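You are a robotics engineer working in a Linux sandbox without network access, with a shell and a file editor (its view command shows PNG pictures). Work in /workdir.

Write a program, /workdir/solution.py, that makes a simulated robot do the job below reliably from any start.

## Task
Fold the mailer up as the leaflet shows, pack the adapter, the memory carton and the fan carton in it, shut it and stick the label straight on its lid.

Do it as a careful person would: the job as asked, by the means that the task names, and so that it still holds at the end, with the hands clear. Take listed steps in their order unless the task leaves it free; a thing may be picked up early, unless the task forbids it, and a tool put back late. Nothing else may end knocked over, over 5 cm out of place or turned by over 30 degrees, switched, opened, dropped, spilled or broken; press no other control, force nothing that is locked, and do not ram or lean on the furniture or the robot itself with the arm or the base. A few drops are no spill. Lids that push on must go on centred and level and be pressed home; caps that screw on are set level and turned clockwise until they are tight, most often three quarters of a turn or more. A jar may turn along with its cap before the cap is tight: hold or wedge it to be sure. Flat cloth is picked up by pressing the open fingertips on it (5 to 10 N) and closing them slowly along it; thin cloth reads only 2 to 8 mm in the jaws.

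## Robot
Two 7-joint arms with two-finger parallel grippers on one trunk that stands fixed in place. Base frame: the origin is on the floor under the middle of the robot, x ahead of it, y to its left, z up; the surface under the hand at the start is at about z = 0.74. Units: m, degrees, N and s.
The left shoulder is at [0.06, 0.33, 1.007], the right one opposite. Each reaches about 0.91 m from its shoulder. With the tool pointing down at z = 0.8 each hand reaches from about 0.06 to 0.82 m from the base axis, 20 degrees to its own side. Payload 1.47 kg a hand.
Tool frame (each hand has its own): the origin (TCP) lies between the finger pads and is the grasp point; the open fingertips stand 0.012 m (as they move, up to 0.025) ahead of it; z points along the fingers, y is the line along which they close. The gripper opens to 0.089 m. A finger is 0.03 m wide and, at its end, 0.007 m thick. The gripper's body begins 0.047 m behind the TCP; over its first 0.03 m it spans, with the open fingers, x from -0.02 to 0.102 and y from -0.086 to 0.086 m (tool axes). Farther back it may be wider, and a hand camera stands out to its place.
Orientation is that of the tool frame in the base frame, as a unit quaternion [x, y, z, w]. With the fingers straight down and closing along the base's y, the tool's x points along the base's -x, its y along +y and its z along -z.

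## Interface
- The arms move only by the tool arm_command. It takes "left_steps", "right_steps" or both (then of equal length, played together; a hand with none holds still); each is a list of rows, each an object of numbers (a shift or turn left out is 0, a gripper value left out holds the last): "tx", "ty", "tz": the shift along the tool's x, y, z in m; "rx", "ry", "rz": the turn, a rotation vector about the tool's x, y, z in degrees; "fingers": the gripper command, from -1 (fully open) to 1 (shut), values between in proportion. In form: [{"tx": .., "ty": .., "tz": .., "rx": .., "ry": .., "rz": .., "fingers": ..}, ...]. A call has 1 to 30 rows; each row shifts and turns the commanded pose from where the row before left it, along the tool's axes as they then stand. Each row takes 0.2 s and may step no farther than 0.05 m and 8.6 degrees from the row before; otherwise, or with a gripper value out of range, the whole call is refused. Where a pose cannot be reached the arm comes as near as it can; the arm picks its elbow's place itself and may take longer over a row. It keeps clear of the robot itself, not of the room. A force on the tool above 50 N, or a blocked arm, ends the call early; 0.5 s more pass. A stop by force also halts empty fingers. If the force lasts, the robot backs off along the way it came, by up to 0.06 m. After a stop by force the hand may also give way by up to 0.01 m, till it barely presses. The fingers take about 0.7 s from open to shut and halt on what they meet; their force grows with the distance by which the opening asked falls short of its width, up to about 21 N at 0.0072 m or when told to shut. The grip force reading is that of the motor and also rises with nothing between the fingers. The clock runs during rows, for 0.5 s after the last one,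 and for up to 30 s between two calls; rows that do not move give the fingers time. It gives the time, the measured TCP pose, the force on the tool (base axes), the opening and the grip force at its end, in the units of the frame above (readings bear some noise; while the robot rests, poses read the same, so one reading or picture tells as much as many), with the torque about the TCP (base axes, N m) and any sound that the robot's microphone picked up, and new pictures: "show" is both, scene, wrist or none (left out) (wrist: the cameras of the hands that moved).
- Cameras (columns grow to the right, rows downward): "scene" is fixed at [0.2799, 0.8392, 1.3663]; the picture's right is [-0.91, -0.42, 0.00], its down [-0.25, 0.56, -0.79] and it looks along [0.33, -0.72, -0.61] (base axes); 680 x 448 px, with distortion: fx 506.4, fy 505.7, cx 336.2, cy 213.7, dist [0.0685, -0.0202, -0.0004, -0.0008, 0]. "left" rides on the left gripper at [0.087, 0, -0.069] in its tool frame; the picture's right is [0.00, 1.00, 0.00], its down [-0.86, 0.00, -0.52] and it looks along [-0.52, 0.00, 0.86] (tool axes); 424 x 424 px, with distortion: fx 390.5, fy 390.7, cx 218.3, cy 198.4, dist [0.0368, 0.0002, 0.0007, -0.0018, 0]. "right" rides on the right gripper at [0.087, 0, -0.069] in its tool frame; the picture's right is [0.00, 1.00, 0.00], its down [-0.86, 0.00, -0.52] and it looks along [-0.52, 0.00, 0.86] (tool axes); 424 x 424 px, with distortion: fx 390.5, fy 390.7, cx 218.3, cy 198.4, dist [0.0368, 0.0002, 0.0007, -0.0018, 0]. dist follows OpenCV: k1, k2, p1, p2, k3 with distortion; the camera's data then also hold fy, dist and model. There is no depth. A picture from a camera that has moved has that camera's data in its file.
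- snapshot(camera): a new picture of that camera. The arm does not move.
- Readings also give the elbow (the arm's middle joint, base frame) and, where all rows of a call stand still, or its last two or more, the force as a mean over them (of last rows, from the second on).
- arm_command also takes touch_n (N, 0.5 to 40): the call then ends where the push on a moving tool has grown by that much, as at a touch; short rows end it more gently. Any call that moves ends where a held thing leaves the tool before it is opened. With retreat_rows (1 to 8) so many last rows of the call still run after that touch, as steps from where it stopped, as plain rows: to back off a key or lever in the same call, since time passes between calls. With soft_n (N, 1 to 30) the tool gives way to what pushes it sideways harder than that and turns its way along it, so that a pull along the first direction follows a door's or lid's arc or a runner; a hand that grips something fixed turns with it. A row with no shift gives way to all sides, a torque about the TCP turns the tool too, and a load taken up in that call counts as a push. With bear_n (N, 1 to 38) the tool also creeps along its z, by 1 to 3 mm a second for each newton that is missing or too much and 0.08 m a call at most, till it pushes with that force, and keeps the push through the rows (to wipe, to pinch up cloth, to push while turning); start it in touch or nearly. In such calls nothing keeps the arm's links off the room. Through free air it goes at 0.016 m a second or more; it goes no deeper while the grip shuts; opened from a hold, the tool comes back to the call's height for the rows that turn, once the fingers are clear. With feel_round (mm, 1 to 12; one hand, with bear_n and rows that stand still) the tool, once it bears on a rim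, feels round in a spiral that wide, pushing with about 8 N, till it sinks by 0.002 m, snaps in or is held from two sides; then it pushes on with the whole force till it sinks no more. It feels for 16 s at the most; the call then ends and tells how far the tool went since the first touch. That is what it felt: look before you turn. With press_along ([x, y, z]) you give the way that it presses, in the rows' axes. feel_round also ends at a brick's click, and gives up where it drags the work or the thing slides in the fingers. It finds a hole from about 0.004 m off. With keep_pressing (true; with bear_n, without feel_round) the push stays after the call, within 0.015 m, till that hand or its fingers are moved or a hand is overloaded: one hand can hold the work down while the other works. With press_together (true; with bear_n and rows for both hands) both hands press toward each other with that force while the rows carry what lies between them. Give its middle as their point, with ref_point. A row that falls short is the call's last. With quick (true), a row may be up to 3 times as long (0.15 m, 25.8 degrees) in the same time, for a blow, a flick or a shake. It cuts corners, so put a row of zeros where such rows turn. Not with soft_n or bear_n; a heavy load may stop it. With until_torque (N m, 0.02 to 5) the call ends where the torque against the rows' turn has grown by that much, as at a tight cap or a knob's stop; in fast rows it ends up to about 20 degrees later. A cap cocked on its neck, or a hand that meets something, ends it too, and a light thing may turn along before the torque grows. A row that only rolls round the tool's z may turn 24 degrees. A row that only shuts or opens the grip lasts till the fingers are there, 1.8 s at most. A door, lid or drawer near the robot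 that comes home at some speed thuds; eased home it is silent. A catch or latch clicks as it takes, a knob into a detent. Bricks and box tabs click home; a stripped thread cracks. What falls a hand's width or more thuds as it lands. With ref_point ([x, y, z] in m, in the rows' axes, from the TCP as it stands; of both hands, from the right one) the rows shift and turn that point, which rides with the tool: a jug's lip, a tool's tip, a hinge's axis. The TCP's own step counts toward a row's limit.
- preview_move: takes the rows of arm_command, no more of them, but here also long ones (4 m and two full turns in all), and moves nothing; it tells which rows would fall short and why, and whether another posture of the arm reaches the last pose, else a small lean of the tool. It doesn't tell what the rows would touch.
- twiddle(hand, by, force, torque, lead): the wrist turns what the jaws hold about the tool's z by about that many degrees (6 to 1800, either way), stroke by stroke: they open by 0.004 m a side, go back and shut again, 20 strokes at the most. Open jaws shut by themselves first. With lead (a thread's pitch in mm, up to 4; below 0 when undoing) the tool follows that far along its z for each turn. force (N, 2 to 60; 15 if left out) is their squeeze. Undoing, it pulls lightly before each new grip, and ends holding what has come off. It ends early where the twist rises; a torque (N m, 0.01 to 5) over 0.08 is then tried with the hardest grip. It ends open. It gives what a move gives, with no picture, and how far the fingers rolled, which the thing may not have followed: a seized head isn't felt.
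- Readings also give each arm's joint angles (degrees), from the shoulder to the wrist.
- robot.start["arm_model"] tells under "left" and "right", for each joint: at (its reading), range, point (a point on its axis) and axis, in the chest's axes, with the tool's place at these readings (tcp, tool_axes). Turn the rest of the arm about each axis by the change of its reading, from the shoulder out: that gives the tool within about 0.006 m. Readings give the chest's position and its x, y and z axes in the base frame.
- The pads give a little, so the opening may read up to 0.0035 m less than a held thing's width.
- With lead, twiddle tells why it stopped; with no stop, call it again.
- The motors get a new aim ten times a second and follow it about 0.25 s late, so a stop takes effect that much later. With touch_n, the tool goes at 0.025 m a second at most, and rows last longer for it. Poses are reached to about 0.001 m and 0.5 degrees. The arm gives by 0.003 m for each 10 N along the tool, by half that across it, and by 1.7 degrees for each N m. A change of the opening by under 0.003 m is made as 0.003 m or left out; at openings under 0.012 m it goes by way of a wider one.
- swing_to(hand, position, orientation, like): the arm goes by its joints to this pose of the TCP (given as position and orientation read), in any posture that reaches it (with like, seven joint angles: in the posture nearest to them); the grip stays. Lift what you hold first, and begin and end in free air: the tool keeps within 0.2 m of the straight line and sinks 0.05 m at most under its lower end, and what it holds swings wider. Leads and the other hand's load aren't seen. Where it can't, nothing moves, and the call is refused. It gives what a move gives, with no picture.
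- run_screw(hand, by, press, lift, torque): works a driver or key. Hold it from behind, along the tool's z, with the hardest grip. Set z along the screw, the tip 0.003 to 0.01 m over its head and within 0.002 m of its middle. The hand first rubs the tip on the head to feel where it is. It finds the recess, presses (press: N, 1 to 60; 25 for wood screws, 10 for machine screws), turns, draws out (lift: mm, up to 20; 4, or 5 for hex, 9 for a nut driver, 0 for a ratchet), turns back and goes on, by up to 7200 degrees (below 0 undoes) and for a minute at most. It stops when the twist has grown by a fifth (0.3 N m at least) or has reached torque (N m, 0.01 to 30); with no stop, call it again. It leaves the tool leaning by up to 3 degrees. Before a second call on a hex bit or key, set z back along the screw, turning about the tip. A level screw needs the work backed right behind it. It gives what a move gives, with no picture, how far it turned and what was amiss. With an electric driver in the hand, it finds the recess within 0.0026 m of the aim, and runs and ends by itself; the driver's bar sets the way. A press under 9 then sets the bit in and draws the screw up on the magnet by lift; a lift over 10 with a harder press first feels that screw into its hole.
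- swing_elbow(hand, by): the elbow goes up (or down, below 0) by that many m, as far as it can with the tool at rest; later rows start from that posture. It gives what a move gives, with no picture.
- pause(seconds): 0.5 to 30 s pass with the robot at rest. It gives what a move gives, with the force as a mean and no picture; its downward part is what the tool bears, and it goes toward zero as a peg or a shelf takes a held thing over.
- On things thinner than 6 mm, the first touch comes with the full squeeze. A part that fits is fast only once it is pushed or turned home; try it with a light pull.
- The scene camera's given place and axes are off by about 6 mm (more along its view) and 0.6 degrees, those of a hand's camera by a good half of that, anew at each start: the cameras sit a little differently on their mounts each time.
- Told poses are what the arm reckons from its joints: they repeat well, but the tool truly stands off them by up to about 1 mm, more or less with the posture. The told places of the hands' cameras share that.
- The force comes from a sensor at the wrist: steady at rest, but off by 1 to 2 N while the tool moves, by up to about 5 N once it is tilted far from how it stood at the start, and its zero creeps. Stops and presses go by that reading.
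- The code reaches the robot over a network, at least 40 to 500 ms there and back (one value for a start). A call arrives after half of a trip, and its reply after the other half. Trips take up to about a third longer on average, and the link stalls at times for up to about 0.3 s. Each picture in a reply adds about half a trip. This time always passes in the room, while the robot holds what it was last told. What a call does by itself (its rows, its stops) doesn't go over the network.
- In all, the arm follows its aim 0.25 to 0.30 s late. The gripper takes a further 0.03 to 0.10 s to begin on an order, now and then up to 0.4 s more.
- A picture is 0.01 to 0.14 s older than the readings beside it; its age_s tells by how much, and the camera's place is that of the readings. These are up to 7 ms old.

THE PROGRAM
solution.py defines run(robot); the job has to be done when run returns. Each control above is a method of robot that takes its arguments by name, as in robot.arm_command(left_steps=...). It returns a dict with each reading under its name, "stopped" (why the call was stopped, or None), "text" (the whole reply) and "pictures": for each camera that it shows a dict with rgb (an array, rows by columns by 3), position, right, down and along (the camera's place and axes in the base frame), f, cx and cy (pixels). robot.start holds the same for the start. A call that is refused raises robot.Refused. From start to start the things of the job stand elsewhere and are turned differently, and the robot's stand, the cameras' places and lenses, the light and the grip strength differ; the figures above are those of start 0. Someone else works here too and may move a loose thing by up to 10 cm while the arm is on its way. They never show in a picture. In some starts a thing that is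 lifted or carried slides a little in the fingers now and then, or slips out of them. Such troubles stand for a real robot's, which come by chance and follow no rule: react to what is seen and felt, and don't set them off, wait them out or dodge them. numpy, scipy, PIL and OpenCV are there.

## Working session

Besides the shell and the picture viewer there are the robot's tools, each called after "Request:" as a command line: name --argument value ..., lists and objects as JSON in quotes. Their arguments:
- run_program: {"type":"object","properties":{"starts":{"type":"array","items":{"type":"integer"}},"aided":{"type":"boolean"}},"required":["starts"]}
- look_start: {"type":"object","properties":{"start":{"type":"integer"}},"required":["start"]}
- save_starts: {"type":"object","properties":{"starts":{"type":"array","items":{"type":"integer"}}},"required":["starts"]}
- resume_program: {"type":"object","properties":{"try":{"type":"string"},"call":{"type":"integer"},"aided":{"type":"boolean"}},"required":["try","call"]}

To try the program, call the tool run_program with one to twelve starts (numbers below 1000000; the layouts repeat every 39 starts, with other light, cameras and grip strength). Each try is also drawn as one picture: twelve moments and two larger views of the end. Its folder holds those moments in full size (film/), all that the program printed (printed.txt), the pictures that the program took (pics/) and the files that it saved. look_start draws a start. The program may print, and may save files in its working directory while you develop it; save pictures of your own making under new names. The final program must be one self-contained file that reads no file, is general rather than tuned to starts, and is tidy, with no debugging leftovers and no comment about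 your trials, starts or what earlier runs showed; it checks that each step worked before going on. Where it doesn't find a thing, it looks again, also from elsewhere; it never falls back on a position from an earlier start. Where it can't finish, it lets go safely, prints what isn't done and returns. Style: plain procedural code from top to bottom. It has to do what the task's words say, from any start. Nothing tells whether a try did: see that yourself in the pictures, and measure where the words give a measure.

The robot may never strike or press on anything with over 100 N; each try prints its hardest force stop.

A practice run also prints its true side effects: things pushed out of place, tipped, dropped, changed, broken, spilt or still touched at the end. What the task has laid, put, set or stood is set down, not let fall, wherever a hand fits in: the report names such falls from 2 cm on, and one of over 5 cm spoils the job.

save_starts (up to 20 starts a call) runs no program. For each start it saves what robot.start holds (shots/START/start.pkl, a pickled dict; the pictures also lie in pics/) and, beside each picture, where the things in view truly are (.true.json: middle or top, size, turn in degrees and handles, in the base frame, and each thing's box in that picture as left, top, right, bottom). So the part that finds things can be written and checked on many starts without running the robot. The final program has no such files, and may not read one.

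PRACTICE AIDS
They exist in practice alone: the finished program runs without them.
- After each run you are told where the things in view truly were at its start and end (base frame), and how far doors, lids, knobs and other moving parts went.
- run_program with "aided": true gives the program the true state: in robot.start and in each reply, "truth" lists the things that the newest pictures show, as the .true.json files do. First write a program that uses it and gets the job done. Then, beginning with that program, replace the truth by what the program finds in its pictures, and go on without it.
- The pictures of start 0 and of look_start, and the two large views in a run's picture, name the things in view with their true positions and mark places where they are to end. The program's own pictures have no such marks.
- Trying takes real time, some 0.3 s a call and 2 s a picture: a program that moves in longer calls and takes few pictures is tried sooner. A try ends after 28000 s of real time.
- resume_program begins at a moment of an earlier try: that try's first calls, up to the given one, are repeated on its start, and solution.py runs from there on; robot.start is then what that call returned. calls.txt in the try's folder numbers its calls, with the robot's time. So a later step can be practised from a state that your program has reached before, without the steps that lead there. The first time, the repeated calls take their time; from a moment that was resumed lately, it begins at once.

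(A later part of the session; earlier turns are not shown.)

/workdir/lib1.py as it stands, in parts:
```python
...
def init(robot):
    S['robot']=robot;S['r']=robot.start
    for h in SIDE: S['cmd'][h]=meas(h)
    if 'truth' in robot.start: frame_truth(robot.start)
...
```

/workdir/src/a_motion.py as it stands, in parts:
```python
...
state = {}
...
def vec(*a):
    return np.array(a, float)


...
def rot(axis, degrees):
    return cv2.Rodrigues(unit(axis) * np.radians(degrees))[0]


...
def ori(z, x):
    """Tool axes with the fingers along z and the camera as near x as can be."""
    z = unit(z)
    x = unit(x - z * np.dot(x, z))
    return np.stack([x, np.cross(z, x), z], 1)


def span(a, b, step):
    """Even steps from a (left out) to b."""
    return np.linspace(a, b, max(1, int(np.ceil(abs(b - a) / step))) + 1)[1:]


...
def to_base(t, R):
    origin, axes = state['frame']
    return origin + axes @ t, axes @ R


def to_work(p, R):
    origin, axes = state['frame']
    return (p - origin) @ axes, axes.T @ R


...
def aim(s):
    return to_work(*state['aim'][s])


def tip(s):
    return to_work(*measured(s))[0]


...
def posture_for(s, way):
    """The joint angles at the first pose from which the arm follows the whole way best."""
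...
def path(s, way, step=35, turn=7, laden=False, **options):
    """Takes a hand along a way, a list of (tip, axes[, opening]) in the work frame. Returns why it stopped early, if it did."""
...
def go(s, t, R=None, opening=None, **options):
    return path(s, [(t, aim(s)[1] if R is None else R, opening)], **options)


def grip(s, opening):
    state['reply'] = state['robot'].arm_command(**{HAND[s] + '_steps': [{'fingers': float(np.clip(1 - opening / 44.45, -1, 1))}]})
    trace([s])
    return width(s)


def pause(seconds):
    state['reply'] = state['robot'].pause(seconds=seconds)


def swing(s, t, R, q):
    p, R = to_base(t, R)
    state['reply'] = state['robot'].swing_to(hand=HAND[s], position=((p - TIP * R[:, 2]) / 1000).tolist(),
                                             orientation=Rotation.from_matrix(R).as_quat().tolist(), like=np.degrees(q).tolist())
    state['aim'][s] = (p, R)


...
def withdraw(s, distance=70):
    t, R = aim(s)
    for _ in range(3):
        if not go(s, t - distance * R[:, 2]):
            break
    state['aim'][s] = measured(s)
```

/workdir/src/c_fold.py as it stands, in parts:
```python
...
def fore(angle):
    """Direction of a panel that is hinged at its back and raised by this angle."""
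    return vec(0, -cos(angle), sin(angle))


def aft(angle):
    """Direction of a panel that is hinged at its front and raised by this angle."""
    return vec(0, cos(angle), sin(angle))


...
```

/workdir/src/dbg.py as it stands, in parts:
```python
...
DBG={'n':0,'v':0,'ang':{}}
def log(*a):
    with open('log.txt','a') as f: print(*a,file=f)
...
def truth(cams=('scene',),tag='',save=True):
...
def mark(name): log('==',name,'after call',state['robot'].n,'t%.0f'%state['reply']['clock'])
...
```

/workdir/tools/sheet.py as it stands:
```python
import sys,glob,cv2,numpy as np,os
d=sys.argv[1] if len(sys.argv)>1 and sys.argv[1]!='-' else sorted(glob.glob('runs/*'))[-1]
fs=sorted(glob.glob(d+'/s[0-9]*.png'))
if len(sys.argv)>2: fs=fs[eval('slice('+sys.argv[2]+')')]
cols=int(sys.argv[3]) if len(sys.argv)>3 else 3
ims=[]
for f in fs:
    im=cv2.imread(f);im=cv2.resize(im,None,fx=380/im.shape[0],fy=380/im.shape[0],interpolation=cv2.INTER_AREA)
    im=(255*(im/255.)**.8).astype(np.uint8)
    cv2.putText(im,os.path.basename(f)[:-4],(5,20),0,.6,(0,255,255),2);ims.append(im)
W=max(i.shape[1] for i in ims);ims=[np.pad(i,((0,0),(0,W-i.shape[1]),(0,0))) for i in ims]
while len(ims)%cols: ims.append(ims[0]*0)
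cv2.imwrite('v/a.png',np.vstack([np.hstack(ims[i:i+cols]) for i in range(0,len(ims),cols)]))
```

Request:
resume_program --try "052_start6" --call 361 --aided true

```text
start 6: the program ran to its end; ended at 550 s after 1 calls; force stops 0; side effects: post label is still touched; picture: runs/053_start6/film.png
truly, at the start (base frame, m): mailer middle [0.421, 0.153, 0.741], turned -80.0 degrees; adapter middle [0.408, 0.443, 0.758], turned 98.0 degrees; mailer inside top [0.425, 0.154, 0.743], turned -80.0 degrees; memory carton middle [0.483, 0.454, 0.754], turned 98.0 degrees; fan carton middle [0.564, 0.465, 0.755], turned 98.0 degrees; label middle [0.695, -0.173, 0.815], turned -103.0 degrees; mailer right outer wall middle [0.442, 0.03, 0.741], turned to -0.0 degrees (shut 90.0, open 0.0); mailer right wall top middle [0.448, -0.005, 0.741], turned to 0.0 degrees (shut 90.0, open 0.0); mailer right inner wall middle [0.453, -0.038, 0.741], turned to 0.0 degrees (shut 90.0, open 0.0); mailer right back ear middle [0.528, 0.054, 0.741], turned to 0.0 degrees (shut 90.0, open 0.0); mailer right front ear middle [0.352, 0.023, 0.741], turned to -0.0 degrees (shut 90.0, open 0.0); mailer back wall middle [0.51, 0.168, 0.741], turned to -0.0 degrees (shut 90.0, open 0.0); mailer right lid wing middle [0.616, 0.08, 0.741], turned to 0.0 degrees (shut 90.0, open 0.0); mailer front wall middle [0.332, 0.138, 0.741], turned to -0.0 degrees (shut 90.0, open 0.0); mailer lid middle [0.597, 0.183, 0.741], turned to -0.0 degrees (shut 90.0, open 0.0); grey work tray middle [0.489, 0.454, 0.744], turned 98.0 degrees
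truly, at the end (base frame, m): label middle [0.695, -0.173, 0.82], turned -103.0 degrees; label feeder middle [0.731, -0.182, 0.777], turned -103.0 degrees; mailer right wall top middle [0.494, -0.016, 0.805], turned to 85.8 degrees (shut 90.0, open 0.0); mailer right outer wall middle [0.494, -0.02, 0.773], turned to 89.6 degrees (shut 90.0, open 0.0); mailer right inner wall middle [0.494, -0.013, 0.774], turned to 93.6 degrees (shut 90.0, open 0.0); black plug middle [0.688, -0.398, 0.745], turned 10.0 degrees; mailer back wall middle [0.553, 0.073, 0.773], turned to 91.2 degrees (shut 90.0, open 0.0); green plug middle [0.641, -0.404, 0.744], turned 10.0 degrees; mailer lid middle [0.495, 0.074, 0.802], turned to 91.1 degrees (shut 90.0, open 0.0); blue plug middle [0.503, -0.432, 0.744], turned 10.0 degrees; mailer tuck flap middle [0.438, 0.074, 0.772], turned to 88.5 degrees (shut 90.0, open 0.0); mailer front wall middle [0.435, 0.074, 0.773], turned to 89.2 degrees (shut 90.0, open 0.0); mailer left lid wing middle [0.496, 0.155, 0.779], turned to 92.8 degrees (shut 90.0, open 0.0); mailer left wall top middle [0.496, 0.164, 0.804], turned to 91.3 degrees (shut 90.0, open 0.0); mailer left outer wall middle [0.496, 0.167, 0.773], turned to 89.6 degrees (shut 90.0, open 0.0)
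truly, parts that move: mailer right outer wall turns from 90 (shut) to 0 (open) degrees: -0 at the start, -0 to 89.6 on the way, 89.6 at the end; mailer right wall top turns from 90 (shut) to 0 (open) degrees: 0 at the start, 0 to 85.8 on the way, 85.8 at the end; mailer right inner wall turns from 90 (shut) to 0 (open) degrees: 0 at the start, 0 to 93.6 on the way, 93.6 at the end; mailer right back ear turns from 90 (shut) to 0 (open) degrees: 0 at the start, 0 to 0 on the way, 0 at the end; mailer right front ear turns from 90 (shut) to 0 (open) degrees: -0 at the start, -0 to -0 on the way, -0 at the end; mailer back wall turns from 90 (shut) to 0 (open) degrees: -0 at the start, -0 to 91.2 on the way, 91.2 at the end; mailer right lid wing turns from 90 (shut) to 0 (open) degrees: 0 at the start, 0 to 94.4 on the way, 94.4 at the end; mailer front wall turns from 90 (shut) to 0 (open) degrees: -0 at the start, -0 to 89.2 on the way, 89.2 at the end
```

```bash
cd /workdir; ./lg | grep -v "#"; python3 tools/sheet.py - 1,9,1 1
```

```text
r [0 -31 81] F [1.5 1.1 -1 ] w0.5 Traceback (most recent call last):
  File "/workdir/tools/sheet.py", line 11, in <module>
    W=max(i.shape[1] for i in ims);ims=[np.pad(i,((0,0),(0,W-i.shape[1]),(0,0))) for i in ims]
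ValueError: max() iterable argument is empty
```

View /workdir/v/a.png

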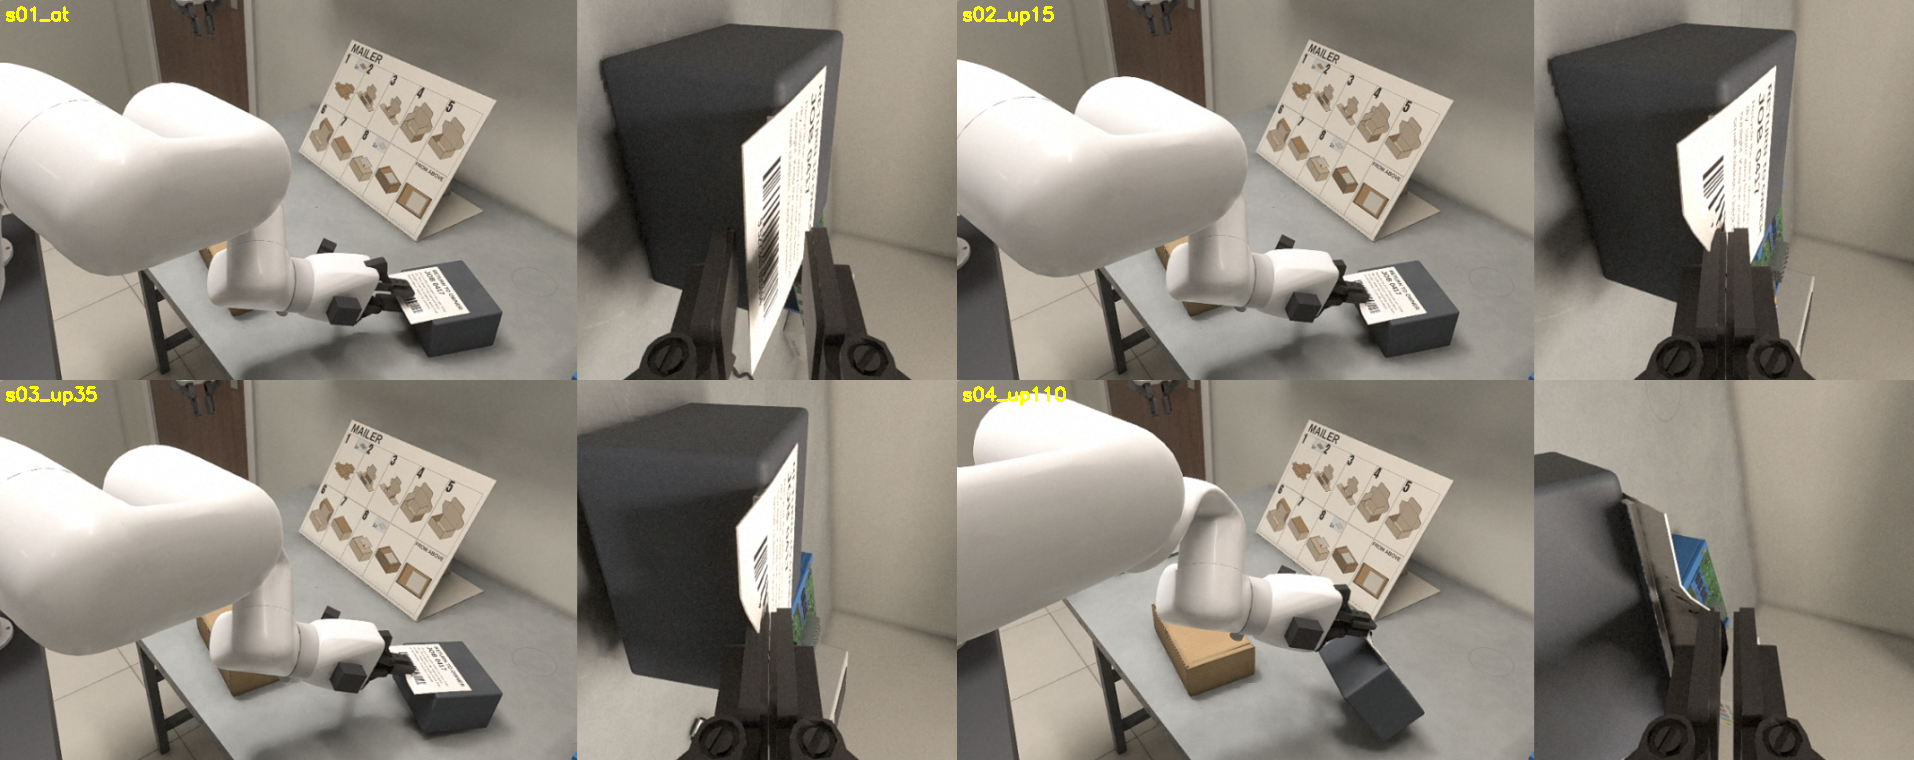

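```bash
cd /workdir; tail -3 runs/053_start6/calls.txt | cut -c1-400; python3 - <<'E'
import cv2,numpy as np
a=cv2.imread('runs/052_start6/s01_at.png')[:,644:];b=cv2.imread('runs/052_start6/s04_up110.png')[:,644:]
o=np.hstack([a[40:290,130:330],b[80:330,60:260]])
o=cv2.resize(o,None,fx=2.6,fy=2.6,interpolation=cv2.INTER_CUBIC);o=(255*(o/255.)**.6).astype(np.uint8)
cv2.imwrite('v/a.png',o)
E
```

```text
360 548.2 s snapshot
361 548.3 s snapshot
362 549.5 s arm_command
```

View /workdir/v/a.png

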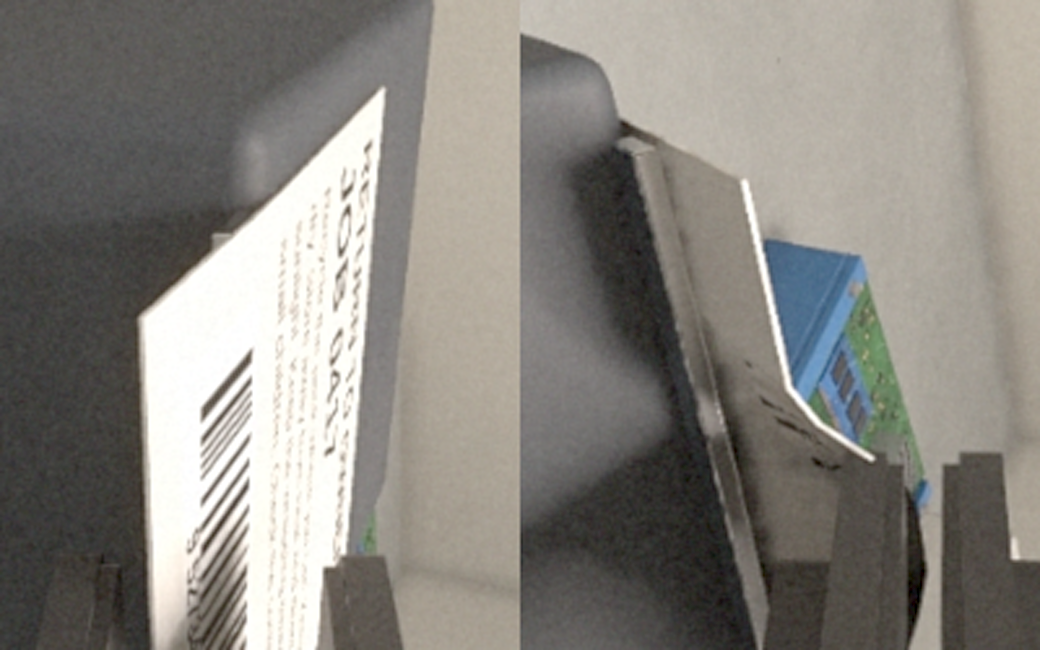

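```bash
cd /workdir; cat > r1.py <<'E'
def run(robot):
    init(robot,361);state['frame']=(vec(695,-173,740),rot(Z,-103));DBG['lid']=1;DBG['v']=1
    def see(tag,save=True):
        T=truth(('scene','right'),tag,save);log([list(T[k].values())[1:6] for k in ('label','label feeder') if k in T])
    try:
        cam=np.sign(aim(1)[1][0,0])*X
        state['aim'][1]=to_base(vec(0,-32,77),ori(aft(-20),cam))
        def at(a,L): return vec(0,-15+L,75)+(17+L)*fore(a),ori(aft(-a),cam)
        path(1,[at(a,0) for a in span(20,75,5)]);see('turned')
        for L in (5,10,20,35,50,62,75):
            if path(1,[at(75,L)],touch_n=14): log(state['reply']['stopped']);see('stop');break
            see('out%d'%L,L in(35,))
        else:
            go(1,aim(1)[0]+20*Z);pause(2);see('up');mark('lifted')
    except Trouble as e: log('TROUBLE',e)
E
./mk r1.py
```

```text
(no output)
```

Request:
resume_program --try "052_start6" --call 361 --aided true

```text
start 6: the program ran to its end; ended at 565 s after 29 calls; force stops 0; side effects: none; picture: runs/054_start6/film.png
truly, at the start (base frame, m): mailer middle [0.421, 0.153, 0.741], turned -80.0 degrees; adapter middle [0.408, 0.443, 0.758], turned 98.0 degrees; mailer inside top [0.425, 0.154, 0.743], turned -80.0 degrees; memory carton middle [0.483, 0.454, 0.754], turned 98.0 degrees; fan carton middle [0.564, 0.465, 0.755], turned 98.0 degrees; label middle [0.695, -0.173, 0.815], turned -103.0 degrees; mailer right outer wall middle [0.442, 0.03, 0.741], turned to -0.0 degrees (shut 90.0, open 0.0); mailer right wall top middle [0.448, -0.005, 0.741], turned to 0.0 degrees (shut 90.0, open 0.0); mailer right inner wall middle [0.453, -0.038, 0.741], turned to 0.0 degrees (shut 90.0, open 0.0); mailer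 right back ear middle [0.528, 0.054, 0.741], turned to 0.0 degrees (shut 90.0, open 0.0); mailer right front ear middle [0.352, 0.023, 0.741], turned to -0.0 degrees (shut 90.0, open 0.0); mailer back wall middle [0.51, 0.168, 0.741], turned to -0.0 degrees (shut 90.0, open 0.0); mailer right lid wing middle [0.616, 0.08, 0.741], turned to 0.0 degrees (shut 90.0, open 0.0); mailer front wall middle [0.332, 0.138, 0.741], turned to -0.0 degrees (shut 90.0, open 0.0); mailer lid middle [0.597, 0.183, 0.741], turned to -0.0 degrees (shut 90.0, open 0.0); grey work tray middle [0.489, 0.454, 0.744], turned 98.0 degrees
truly, at the end (base frame, m): mailer middle [0.495, 0.074, 0.741], turned -91.0 degrees; label middle [0.695, -0.173, 0.815], turned -103.0 degrees; label feeder middle [0.731, -0.182, 0.777], turned -103.0 degrees; black plug middle [0.688, -0.398, 0.745], turned 10.0 degrees; green plug middle [0.641, -0.404, 0.744], turned 10.0 degrees; mailer right wall top middle [0.494, -0.016, 0.805], turned to 85.8 degrees (shut 90.0, open 0.0); mailer right outer wall middle [0.494, -0.02, 0.773], turned to 89.6 degrees (shut 90.0, open 0.0); mailer right inner wall middle [0.494, -0.013, 0.774], turned to 93.6 degrees (shut 90.0, open 0.0); yellow plug middle [0.595, -0.413, 0.746], turned 10.0 degrees; grey work tray middle [0.489, 0.454, 0.744], turned 98.0 degrees; mailer back wall middle [0.553, 0.073, 0.773], turned to 91.2 degrees (shut 90.0, open 0.0); red plug middle [0.549, -0.423, 0.745], turned 10.0 degrees; mailer lid middle [0.495, 0.074, 0.802], turned to 91.1 degrees (shut 90.0, open 0.0); blue plug middle [0.503, -0.432, 0.744], turned 10.0 degrees; mailer front wall middle [0.435, 0.074, 0.773], turned to 89.2 degrees (shut 90.0, open 0.0); mailer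 left wall top middle [0.496, 0.164, 0.804], turned to 91.3 degrees (shut 90.0, open 0.0)
truly, parts that move: mailer right outer wall turns from 90 (shut) to 0 (open) degrees: -0 at the start, -0 to 89.6 on the way, 89.6 at the end; mailer right wall top turns from 90 (shut) to 0 (open) degrees: 0 at the start, 0 to 85.8 on the way, 85.8 at the end; mailer right inner wall turns from 90 (shut) to 0 (open) degrees: 0 at the start, 0 to 93.6 on the way, 93.6 at the end; mailer right back ear turns from 90 (shut) to 0 (open) degrees: 0 at the start, 0 to 0 on the way, 0 at the end; mailer right front ear turns from 90 (shut) to 0 (open) degrees: -0 at the start, -0 to -0 on the way, -0 at the end; mailer back wall turns from 90 (shut) to 0 (open) degrees: -0 at the start, -0 to 91.2 on the way, 91.2 at the end; mailer right lid wing turns from 90 (shut) to 0 (open) degrees: 0 at the start, 0 to 0 on the way, 0 at the end; mailer front wall turns from 90 (shut) to 0 (open) degrees: -0 at the start, -0 to 89.2 on the way, 89.2 at the end
```

```bash
cd /workdir; ./lg | grep -v "#"; python3 tools/sheet.py - 0,9,1 1
```

```text
r [-1 -20 91] F [0.7 -1.5 0.1] w0.5 
[[[0.695, -0.173, 0.83], [0.102, 0.092, 0.0], -103.0, 0, [0.814, 0.845]], [[0.731, -0.182, 0.777], [0.12, 0.118, 0.075], -103.0, 0, [0.74, 0.815]]]
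r [-0 -20 91] e [-0.2 -3.9 -5 ] F [1.1 -6.1 -3.8] w0.5 
[[[0.695, -0.173, 0.83], [0.102, 0.092, 0.0], -103.0, 0, [0.814, 0.846]], [[0.731, -0.182, 0.777], [0.12, 0.118, 0.075], -103.0, 0, [0.74, 0.815]]]
r [-0 -19 94] e [-0.4 -6.6 -7.3] F [1.1 -9 -4.8] w0.7 
[[[0.696, -0.173, 0.831], [0.102, 0.092, 0.0], -103.0, 1, [0.816, 0.847]], [[0.731, -0.182, 0.778], [0.12, 0.118, 0.075], -103.0, 1, [0.74, 0.816]]]
r [-0 -10 106] e [-0.2 -5.5 -5 ] F [1.1 -9.2 -3.1] w0.7 
[[[0.704, -0.175, 0.839], [0.102, 0.092, 0.0], -103.0, 6, [0.82, 0.858]], [[0.735, -0.183, 0.784], [0.12, 0.118, 0.075], -103.0, 6, [0.74, 0.828]]]
r [-0 3 120] e [-0.3 -3.7 -5 ] F [0.5 -6.7 -3.5] w0.7 
[[[0.716, -0.178, 0.848], [0.102, 0.092, 0.0], -103.0, 14, [0.825, 0.871]], [[0.742, -0.184, 0.791], [0.12, 0.118, 0.075], -103.0, 14, [0.74, 0.842]]]
r [0 16 134] e [0.4 -1.8 -5.7] F [-0.4 -2.2 -8.5] w0.5 
[[[0.731, -0.182, 0.856], [0.102, 0.092, 0.0], -103.0, 23, [0.829, 0.883]], [[0.75, -0.186, 0.797], [0.12, 0.118, 0.075], -103.0, 23, [0.74, 0.855]]]
r [1 27 145] e [0.7 0.6 -6 ] F [0.9 0.5 -12.4] w0.5 
[[[0.729, -0.181, 0.855], [0.102, 0.092, 0.0], -103.0, 22, [0.828, 0.882]], [[0.749, -0.186, 0.797], [0.12, 0.118, 0.075], -103.0, 22, [0.74, 0.854]]]
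r [-0 29 154] F [0.5 0.4 -0.2] w0.0 
 STOP stopped in row 1 (right hand): the held thing left the tool; the commanded pose is now the measured one
r [-0 36 164] F [0.5 0 -0.3] w0.0 
[[[0.695, -0.173, 0.815], [0.102, 0.092, 0.0], -103.0, 0, [0.814, 0.816]], [[0.731, -0.182, 0.777], [0.12, 0.118, 0.075], -103.0, 0, [0.74, 0.815]]]
r [-0 36 185] F [0.5 0 -0.2] w0.0 
[[[0.695, -0.173, 0.815], [0.102, 0.092, 0.0], -103.0, 0, [0.814, 0.816]], [[0.731, -0.182, 0.777], [0.12, 0.118, 0.075], -103.0, 0, [0.74, 0.815]]]
== lifted after call 390 t565
```

```bash
cd /workdir; cat > r1.py <<'E'
def run(robot):
    init(robot,361);state['frame']=(vec(695,-173,740),rot(Z,-103));DBG['lid']=1;DBG['v']=1
    def see(tag,save=False):
        T=truth(('scene','right'),tag,save);log([(to_work(1000*np.array(T[k]['centre']),np.eye(3))[0].round(),T[k]['yaw'],T[k]['tilt'],T[k]['foot_top_z']) for k in ('label','label feeder') if k in T])
    try:
        cam=np.sign(aim(1)[1][0,0])*X
        state['aim'][1]=to_base(vec(0,-32,77),ori(aft(-20),cam))
        grip(1,16);t=vec(0,-28,76);go(1,t,ori(aft(-4),cam));grip(1,0);log(state['reply']['text'][:300])
        for d in (3,6,9,12,16,22,32):
            go(1,t-d*Y,step=3);see('out%d'%d,d==32)
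    except Trouble as e: log('TROUBLE',e)
E
./mk r1.py
```

```text
(no output)
```

Request:
resume_program --try "052_start6" --call 361 --aided true

```text
start 6: the program ran to its end; ended at 561 s after 24 calls; force stops 0; side effects: post label is still touched; picture: runs/055_start6/film.png
truly, at the start (base frame, m): mailer middle [0.421, 0.153, 0.741], turned -80.0 degrees; adapter middle [0.408, 0.443, 0.758], turned 98.0 degrees; mailer inside top [0.425, 0.154, 0.743], turned -80.0 degrees; memory carton middle [0.483, 0.454, 0.754], turned 98.0 degrees; fan carton middle [0.564, 0.465, 0.755], turned 98.0 degrees; label middle [0.695, -0.173, 0.815], turned -103.0 degrees; mailer right outer wall middle [0.442, 0.03, 0.741], turned to -0.0 degrees (shut 90.0, open 0.0); mailer right wall top middle [0.448, -0.005, 0.741], turned to 0.0 degrees (shut 90.0, open 0.0); mailer right inner wall middle [0.453, -0.038, 0.741], turned to 0.0 degrees (shut 90.0, open 0.0); mailer right back ear middle [0.528, 0.054, 0.741], turned to 0.0 degrees (shut 90.0, open 0.0); mailer right front ear middle [0.352, 0.023, 0.741], turned to -0.0 degrees (shut 90.0, open 0.0); mailer back wall middle [0.51, 0.168, 0.741], turned to -0.0 degrees (shut 90.0, open 0.0); mailer right lid wing middle [0.616, 0.08, 0.741], turned to 0.0 degrees (shut 90.0, open 0.0); mailer front wall middle [0.332, 0.138, 0.741], turned to -0.0 degrees (shut 90.0, open 0.0); mailer lid middle [0.597, 0.183, 0.741], turned to -0.0 degrees (shut 90.0, open 0.0); grey work tray middle [0.489, 0.454, 0.744], turned 98.0 degrees
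truly, at the end (base frame, m): mailer middle [0.495, 0.074, 0.741], turned -91.0 degrees; label middle [0.671, -0.169, 0.816], turned -100.0 degrees; label feeder middle [0.707, -0.176, 0.777], turned -100.0 degrees; mailer right wall top middle [0.494, -0.016, 0.805], turned to 85.8 degrees (shut 90.0, open 0.0); mailer right outer wall middle [0.494, -0.02, 0.773], turned to 89.6 degrees (shut 90.0, open 0.0); mailer right inner wall middle [0.494, -0.013, 0.774], turned to 93.6 degrees (shut 90.0, open 0.0); mailer right lid wing middle [0.494, -0.006, 0.779], turned to 94.4 degrees (shut 90.0, open 0.0); mailer back wall middle [0.553, 0.073, 0.773], turned to 91.2 degrees (shut 90.0, open 0.0); black plug middle [0.688, -0.398, 0.745], turned 10.0 degrees; mailer lid middle [0.495, 0.074, 0.802], turned to 91.1 degrees (shut 90.0, open 0.0); mailer front wall middle [0.435, 0.074, 0.773], turned to 89.2 degrees (shut 90.0, open 0.0); grey work tray middle [0.489, 0.454, 0.744], turned 98.0 degrees; mailer left wall top middle [0.496, 0.164, 0.804], turned to 91.3 degrees (shut 90.0, open 0.0); mailer left outer wall middle [0.496, 0.167, 0.773], turned to 89.6 degrees (shut 90.0, open 0.0)
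truly, parts that move: mailer right outer wall turns from 90 (shut) to 0 (open) degrees: -0 at the start, -0 to 89.6 on the way, 89.6 at the end; mailer right wall top turns from 90 (shut) to 0 (open) degrees: 0 at the start, 0 to 85.8 on the way, 85.8 at the end; mailer right inner wall turns from 90 (shut) to 0 (open) degrees: 0 at the start, 0 to 93.6 on the way, 93.6 at the end; mailer right back ear turns from 90 (shut) to 0 (open) degrees: 0 at the start, 0 to 0 on the way, 0 at the end; mailer right front ear turns from 90 (shut) to 0 (open) degrees: -0 at the start, -0 to -0 on the way, -0 at the end; mailer back wall turns from 90 (shut) to 0 (open) degrees: -0 at the start, -0 to 91.2 on the way, 91.2 at the end; mailer right lid wing turns from 90 (shut) to 0 (open) degrees: 0 at the start, 0 to 94.4 on the way, 94.4 at the end; mailer front wall turns from 90 (shut) to 0 (open) degrees: -0 at the start, -0 to 89.2 on the way, 89.2 at the end
```

```bash
cd /workdir; ./lg | grep -v "#"; python3 tools/sheet.py - 0,9,1 1
```

```text
r [0 -31 81] e [0.3 1 3.8] F [1.4 0.8 -1.3] w16.1 
r [-0 -28 75] F [1.5 0.7 -1.5] w16.1 
r [-0 -28 76] F [1.8 -0.1 1 ] w0.5 
clock: 552.2
left_position: [0.5973, 0.5254, 1.0625]
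left_orientation: [0.696, 0.691, -0.137, 0.138]
left_contact_force: [0.0, -0.2, 0.6]
left_mean force: [0.01, -0.25, 0.69]
left_torque: [0.06, 0.0, 0.0]
left_width: 0.0199
left_grasp_force: 0.2
left_joint angles: [-19.7, 30.6, -14.6, 61.0, 26.5, 10
r [-0 -28 76] e [-0.3 3.1 0.2] F [-1 7.5 -1.1] w0.5 
[(array([0., 0., 76]), -103.0, 0, [0.814, 0.818]), (array([1., 37., 37]), -103.0, 0, [0.74, 0.815])]
r [-0 -28 76] e [-0.2 6.1 0.4] F [-1.9 13.3 -1.5] w0.5 
[(array([0., 0., 76]), -103.0, 0, [0.814, 0.818]), (array([1., 37., 37]), -103.0, 0, [0.74, 0.815])]
r [0 -30 76] e [0.1 7.2 0.4] F [-2.1 15.5 -1.6] w0.5 
[(array([0., -2., 76]), -102.0, 0, [0.814, 0.818]), (array([-1., 35., 37]), -102.0, 0, [0.74, 0.815])]
r [1 -32 77] e [1 7.8 0.6] F [-2.5 15.1 -1.5] w0.5 
[(array([-0., -4., 76]), -101.0, 0, [0.814, 0.818]), (array([-1., 33., 37]), -101.0, 0, [0.74, 0.815])]
r [2 -37 77] e [1.7 7 0.5] F [-0.3 13.1 -1.3] w0.5 
[(array([1., -8., 76]), -100.0, 0, [0.814, 0.818]), (array([-1., 28., 37]), -100.0, 0, [0.74, 0.815])]
r [2 -43 76] e [2.4 6.6 0.2] F [-0.2 12.9 -1.4] w0.5 
[(array([1., -15., 76]), -100.0, 0, [0.814, 0.818]), (array([-0., 23., 37]), -100.0, 0, [0.74, 0.815])]
r [3 -53 76] e [2.9 6.9 0.5] F [1.3 12.7 -1.6] w0.5 
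[(array([2., -24., 76]), -100.0, 0, [0.814, 0.818]), (array([0., 12., 37]), -100.0, 0, [0.74, 0.815])]
```

```bash
cd /workdir; cat > r1.py <<'E'
def run(robot):
    init(robot,0);state['frame']=(vec(695,-173,740),rot(Z,-103));DBG['lid']=1;DBG['v']=1
    def see(tag,save=False):
        T=truth(('scene','right'),tag,save);log(tag,[(to_work(1000*np.array(T[k]['centre']),np.eye(3))[0].round(),T[k]['yaw'],T[k]['tilt'],T[k]['foot_top_z']) for k in ('label','label feeder') if k in T])
    try:
        go(-1,vec(-650,-250,300))
        R=ori(aft(-10),X);t=vec(0,-28,77)
        way=[(t-60*R[:,2]+60*Z,R),(t-60*R[:,2],R),(t,R)]
        swing(1,way[0][0]+100*Z,way[0][1],posture_for(1,way)[1]);grip(1,20)
        path(1,way);grip(1,0);pause(3);see('pinch');mark('pinch')
        for d in ((0,0,8),(0,-6,0),(0,0,-14),(10,0,0),(-10,0,0),(0,6,0),(0,0,8)):
            go(1,t+d,step=3);see(str(d));go(1,t,step=3)
    except Trouble as e: log('TROUBLE',e)
E
./mk r1.py
```

```text
(no output)
```

Request:
run_program --starts '[6]' --aided true

```text
start 6: the program ran to its end; ended at 32 s after 36 calls; force stops 0; side effects: post label is still touched; picture: runs/056_start6/film.png
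truly, at the start (base frame, m): mailer middle [0.421, 0.153, 0.741], turned -80.0 degrees; adapter middle [0.408, 0.443, 0.758], turned 98.0 degrees; mailer inside top [0.425, 0.154, 0.743], turned -80.0 degrees; memory carton middle [0.483, 0.454, 0.754], turned 98.0 degrees; fan carton middle [0.564, 0.465, 0.755], turned 98.0 degrees; label middle [0.695, -0.173, 0.815], turned -103.0 degrees; mailer right outer wall middle [0.442, 0.03, 0.741], turned to -0.0 degrees (shut 90.0, open 0.0); mailer right wall top middle [0.448, -0.005, 0.741], turned to 0.0 degrees (shut 90.0, open 0.0); mailer right inner wall middle [0.453, -0.038, 0.741], turned to 0.0 degrees (shut 90.0, open 0.0); mailer right back ear middle [0.528, 0.054, 0.741], turned to 0.0 degrees (shut 90.0, open 0.0); mailer right front ear middle [0.352, 0.023, 0.741], turned to -0.0 degrees (shut 90.0, open 0.0); mailer back wall middle [0.51, 0.168, 0.741], turned to -0.0 degrees (shut 90.0, open 0.0); mailer right lid wing middle [0.616, 0.08, 0.741], turned to 0.0 degrees (shut 90.0, open 0.0); mailer front wall middle [0.332, 0.138, 0.741], turned to -0.0 degrees (shut 90.0, open 0.0); mailer lid middle [0.597, 0.183, 0.741], turned to -0.0 degrees (shut 90.0, open 0.0); grey work tray middle [0.489, 0.454, 0.744], turned 98.0 degrees
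truly, at the end (base frame, m): mailer middle [0.421, 0.153, 0.741], turned -80.0 degrees; adapter middle [0.408, 0.443, 0.758], turned 98.0 degrees; mailer inside top [0.425, 0.154, 0.743], turned -80.0 degrees; memory carton middle [0.483, 0.454, 0.754], turned 98.0 degrees; fan carton middle [0.564, 0.465, 0.755], turned 98.0 degrees; label middle [0.694, -0.174, 0.818], turned -102.0 degrees; label feeder middle [0.73, -0.182, 0.777], turned -102.0 degrees; mailer right inner wall middle [0.453, -0.038, 0.741], turned to 0.0 degrees (shut 90.0, open 0.0); mailer right lid wing middle [0.616, 0.08, 0.741], turned to 0.0 degrees (shut 90.0, open 0.0); mailer right back ear middle [0.528, 0.054, 0.741], turned to 0.0 degrees (shut 90.0, open 0.0); mailer right outer wall middle [0.442, 0.03, 0.741], turned to -0.0 degrees (shut 90.0, open 0.0); grey work tray middle [0.489, 0.454, 0.744], turned 98.0 degrees; mailer right front ear middle [0.352, 0.023, 0.741], turned to -0.0 degrees (shut 90.0, open 0.0); mailer lid middle [0.597, 0.183, 0.741], turned to -0.0 degrees (shut 90.0, open 0.0); mailer back wall middle [0.51, 0.168, 0.741], turned to -0.0 degrees (shut 90.0, open 0.0); mailer tuck flap middle [0.681, 0.198, 0.741], turned to -0.0 degrees (shut 90.0, open 0.0)
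truly, parts that move: mailer right outer wall turns from 90 (shut) to 0 (open) degrees: -0 at the start, -0 to -0 on the way, -0 at the end; mailer right wall top turns from 90 (shut) to 0 (open) degrees: 0 at the start, 0 to 0 on the way, 0 at the end; mailer right inner wall turns from 90 (shut) to 0 (open) degrees: 0 at the start, 0 to 0 on the way, 0 at the end; mailer right back ear turns from 90 (shut) to 0 (open) degrees: 0 at the start, 0 to 0 on the way, 0 at the end; mailer right front ear turns from 90 (shut) to 0 (open) degrees: -0 at the start, -0 to -0 on the way, -0 at the end; mailer back wall turns from 90 (shut) to 0 (open) degrees: -0 at the start, -0 to -0 on the way, -0 at the end; mailer right lid wing turns from 90 (shut) to 0 (open) degrees: 0 at the start, 0 to 0 on the way, 0 at the end; mailer front wall turns from 90 (shut) to 0 (open) degrees: -0 at the start, -0 to -0 on the way, -0 at the end
```

```bash
cd /workdir; ./lg | grep -v "#" | sed 's/array//g'
```

```text
l [-651 -250 300] F [0 0 0.5] w88.8 
r [0 -87 248] F [0.9 0.8 -1.5] w19.7 
r [-0 -28 77] F [1.2 0.7 -1.5] w19.7 
r [0 -27 78] F [1.5 1 -0.5] w0.5 
pinch [(([0., 0., 78]), -103.0, 0, [0.814, 0.821]), (([1., 37., 37]), -103.0, 0, [0.74, 0.815])]
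== pinch after call 8 t13
r [-0 -28 78] e [-0.1 0.3 -6.7] F [-1.9 6.9 -11.2] w0.5 
(0, 0, 8) [(([0., 0., 78]), -103.0, 0, [0.814, 0.822]), (([1., 37., 37]), -103.0, 0, [0.74, 0.815])]
r [0 -28 78] F [1.5 0.5 -0.6] w0.5 
r [-0 -28 78] e [-0 6 0.8] F [-1.4 12.4 -1.5] w0.5 
(0, -6, 0) [(([0., 0., 78]), -103.0, 0, [0.814, 0.821]), (([1., 37., 37]), -103.0, 0, [0.74, 0.815])]
r [0 -28 78] F [1.9 0.4 0.8] w0.5 
r [0 -28 76] e [0.3 -0.3 12.6] F [6.4 -8.8 18.6] w1.7 
(0, 0, -14) [(([0., 0., 76]), -103.0, 0, [0.814, 0.817]), (([1., 37., 37]), -103.0, 0, [0.74, 0.815])]
r [-0 -28 78] F [1.3 1.6 0 ] w0.5 
r [2 -29 78] e [-8.5 -0.8 0.6] F [-7.5 5.2 -1.3] w0.5 
(10, 0, 0) [(([1., -1., 78]), -102.0, 0, [0.814, 0.821]), (([1., 36., 37]), -102.0, 0, [0.74, 0.815])]
r [1 -29 78] F [3.2 0.7 0.4] w0.5 
r [1 -29 77] e [10.9 -0.7 0.5] F [15.3 -7.2 5 ] w0.5 
(-10, 0, 0) [(([1., -1., 77]), -102.0, 0, [0.814, 0.821]), (([1., 36., 37]), -102.0, 0, [0.74, 0.815])]
r [1 -29 78] F [2.3 0.1 0.3] w0.5 
r [1 -28 78] e [1.1 -6.5 0.6] F [7.6 -13 5 ] w0.5 
(0, 6, 0) [(([1., -1., 78]), -102.0, 0, [0.814, 0.821]), (([1., 36., 37]), -102.0, 0, [0.74, 0.815])]
r [1 -28 78] F [3.4 0.1 -0.3] w0.5 
r [2 -28 78] e [1.6 -0.2 -6.9] F [0.4 6.1 -11.8] w0.5 
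(0, 0, 8) [(([1., -1., 78]), -102.0, 0, [0.814, 0.822]), (([1., 36., 37]), -102.0, 0, [0.74, 0.815])]
r [2 -28 78] e [1.5 -0.4 1 ] F [5.1 -1.7 -1.6] w0.5 
```

```bash
cd /workdir; ls runs/054_start6; python3 - <<'E'
import cv2,numpy as np
a=cv2.imread('runs/054_start6/s01_turned.png');b=cv2.imread('runs/054_start6/s02_out35.png')
def f(a): return np.hstack([cv2.resize(a[260:410,410:590],(508,424),interpolation=cv2.INTER_CUBIC),a[:,644:]])
o=np.vstack([f(a),f(b)]);o=(255*(o/255.)**.8).astype(np.uint8)
cv2.imwrite('v/a.png',o)
E
```

```text
calls.txt
film
film.png
log.txt
pics
printed.txt
s01_turned.png
s02_out35.png
s03_up.png
solution.py
```

View /workdir/v/a.png

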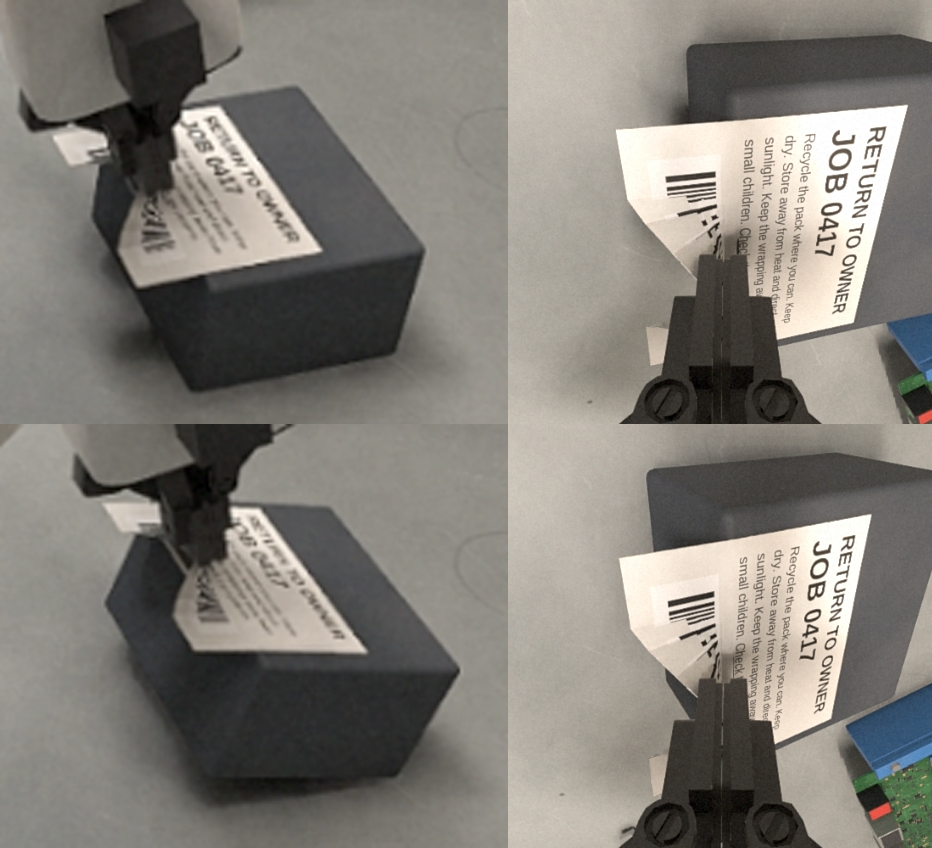

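```bash
cd /workdir; cat > r1.py <<'E'
def run(robot):
    init(robot,8);state['frame']=(vec(695,-173,740),rot(Z,-103));DBG['lid']=1;DBG['v']=1
    def see(tag,save=False):
        T=truth(('scene','right'),tag,save);log(tag,[(to_work(1000*np.array(T[k]['centre']),np.eye(3))[0].round(),T[k]['yaw'],T[k]['tilt'],T[k]['foot_top_z']) for k in ('label','label feeder') if k in T])
        return to_work(1000*np.array(T['label']['centre']),np.eye(3))[0]
    try:
        grip(1,20);withdraw(1,40);go(1,aim(1)[0]+50*Z);R=ori(aft(-85),X)
        go(1,vec(0,0,110),R,0);go(1,vec(0,0,82));go(1,vec(0,0,65),touch_n=5);z=tip(1)[2]-3
        go(1,vec(0,0,z));see('on')
        for d in (4,10,20):
            go(1,vec(0,-d,z),step=3);c=see('drag')
        go(1,vec(0,-20,110));c=see('off',True);mark('dragged')
        if c[1]>-8:
            def at(a,L): return vec(38,-15+L,75)+(17+L)*fore(a),ori(aft(-a),X)
            t,R=at(15,0);path(1,[(t+[0,-50,40],R,24),(t+[0,-50,5],R),(t-2*Z,R)]);go(1,t,opening=0);grip(1,0)
            path(1,[at(a,0) for a in span(15,70,5)])
            for L in (5,10,20):
                path(1,[at(70,L)],step=3);see('peel')
    except Trouble as e: log('TROUBLE',e)
E
./mk r1.py
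```

```text
(no output)
```

Request:
resume_program --try "056_start6" --call 8 --aided true

```text
start 6: the program ran to its end; ended at 20 s after 4 calls; force stops 0; side effects: none; picture: runs/057_start6/film.png
truly, at the start (base frame, m): mailer middle [0.421, 0.153, 0.741], turned -80.0 degrees; adapter middle [0.408, 0.443, 0.758], turned 98.0 degrees; mailer inside top [0.425, 0.154, 0.743], turned -80.0 degrees; memory carton middle [0.483, 0.454, 0.754], turned 98.0 degrees; fan carton middle [0.564, 0.465, 0.755], turned 98.0 degrees; label middle [0.695, -0.173, 0.815], turned -103.0 degrees; mailer right outer wall middle [0.442, 0.03, 0.741], turned to -0.0 degrees (shut 90.0, open 0.0); mailer right wall top middle [0.448, -0.005, 0.741], turned to 0.0 degrees (shut 90.0, open 0.0); mailer right inner wall middle [0.453, -0.038, 0.741], turned to 0.0 degrees (shut 90.0, open 0.0); mailer right back ear middle [0.528, 0.054, 0.741], turned to 0.0 degrees (shut 90.0, open 0.0); mailer right front ear middle [0.352, 0.023, 0.741], turned to -0.0 degrees (shut 90.0, open 0.0); mailer back wall middle [0.51, 0.168, 0.741], turned to -0.0 degrees (shut 90.0, open 0.0); mailer right lid wing middle [0.616, 0.08, 0.741], turned to 0.0 degrees (shut 90.0, open 0.0); mailer front wall middle [0.332, 0.138, 0.741], turned to -0.0 degrees (shut 90.0, open 0.0); mailer lid middle [0.597, 0.183, 0.741], turned to -0.0 degrees (shut 90.0, open 0.0); grey work tray middle [0.489, 0.454, 0.744], turned 98.0 degrees
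truly, at the end (base frame, m): mailer middle [0.421, 0.153, 0.741], turned -80.0 degrees; adapter middle [0.408, 0.443, 0.758], turned 98.0 degrees; memory carton middle [0.483, 0.454, 0.754], turned 98.0 degrees; fan carton middle [0.564, 0.465, 0.755], turned 98.0 degrees; label middle [0.695, -0.173, 0.815], turned -103.0 degrees; label feeder middle [0.731, -0.182, 0.777], turned -103.0 degrees; mailer right lid wing middle [0.616, 0.08, 0.741], turned to 0.0 degrees (shut 90.0, open 0.0); mailer right inner wall middle [0.453, -0.038, 0.741], turned to 0.0 degrees (shut 90.0, open 0.0); mailer right back ear middle [0.528, 0.054, 0.741], turned to 0.0 degrees (shut 90.0, open 0.0); mailer right wall top middle [0.448, -0.005, 0.741], turned to 0.0 degrees (shut 90.0, open 0.0); mailer right outer wall middle [0.442, 0.03, 0.741], turned to -0.0 degrees (shut 90.0, open 0.0); grey work tray middle [0.489, 0.454, 0.744], turned 98.0 degrees; mailer lid middle [0.597, 0.183, 0.741], turned to -0.0 degrees (shut 90.0, open 0.0); mailer tuck flap middle [0.681, 0.198, 0.741], turned to -0.0 degrees (shut 90.0, open 0.0); mailer left lid wing middle [0.58, 0.287, 0.741], turned to 0.0 degrees (shut 90.0, open 0.0); mailer right front ear middle [0.352, 0.023, 0.741], turned to -0.0 degrees (shut 90.0, open 0.0)
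truly, parts that move: mailer right outer wall turns from 90 (shut) to 0 (open) degrees: -0 at the start, -0 to -0 on the way, -0 at the end; mailer right wall top turns from 90 (shut) to 0 (open) degrees: 0 at the start, 0 to 0 on the way, 0 at the end; mailer right inner wall turns from 90 (shut) to 0 (open) degrees: 0 at the start, 0 to 0 on the way, 0 at the end; mailer right back ear turns from 90 (shut) to 0 (open) degrees: 0 at the start, 0 to 0 on the way, 0 at the end; mailer right front ear turns from 90 (shut) to 0 (open) degrees: -0 at the start, -0 to -0 on the way, -0 at the end; mailer back wall turns from 90 (shut) to 0 (open) degrees: -0 at the start, -0 to -0 on the way, -0 at the end; mailer right lid wing turns from 90 (shut) to 0 (open) degrees: 0 at the start, 0 to 0 on the way, 0 at the end; mailer front wall turns from 90 (shut) to 0 (open) degrees: -0 at the start, -0 to -0 on the way, -0 at the end
```

```bash
cd /workdir; ./lg | grep -v "#" | sed 's/array//g'
```

```text
r [0 -28 77] F [1.2 1 -1.6] w19.9 
r [0 -68 84] F [1 1 -1.6] w19.9 
r [0 -67 134] F [1.1 1.3 -1.6] w19.9 
r [1 -13 115] F [0.7 0.2 -0.7] w0.0 
 SHORT ['right hand out of reach, approached as far as the arm can: row 10 (row 10: the arm is stretched; short by 0.011 m and 7.0 degrees)'] [([31.3, 79.9, -96.7, 31.6, -93.5, -83.6, -78 ])]
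TROUBLE an arm fell short of its aim
```

```bash
cd /workdir; python3 - <<'E'
s=open('r1.py').read()
s=s.replace("R=ori(aft(-85),X)\n        go(1,vec(0,0,110),R,0);go(1,vec(0,0,82));go(1,vec(0,0,65),touch_n=5)","R=ori(aft(-70),Y)\n        swing(1,vec(0,10,200),R,posture_for(1,[(vec(0,10,200),R),(vec(0,10,70),R)])[1]);go(1,vec(0,10,110),R,0);go(1,vec(0,10,88));go(1,vec(0,10,65),touch_n=5)")
s=s.replace("vec(0,0,z)","vec(0,10,z)").replace("vec(0,-d,z)","vec(0,10-d,z)").replace("vec(0,-20,110)","vec(0,-10,170)")
s=s.replace("t,R=at(15,0);","t,R=at(15,0);swing(1,t+[0,-50,120],R,posture_for(1,[(t+[0,-50,120],R),(t,R),at(60,20)])[1]);").replace("70,5)","60,5)").replace("at(70,L)","at(60,L)")
open('r1.py','w').write(s)
E
./mk r1.py
```

```text
(no output)
```

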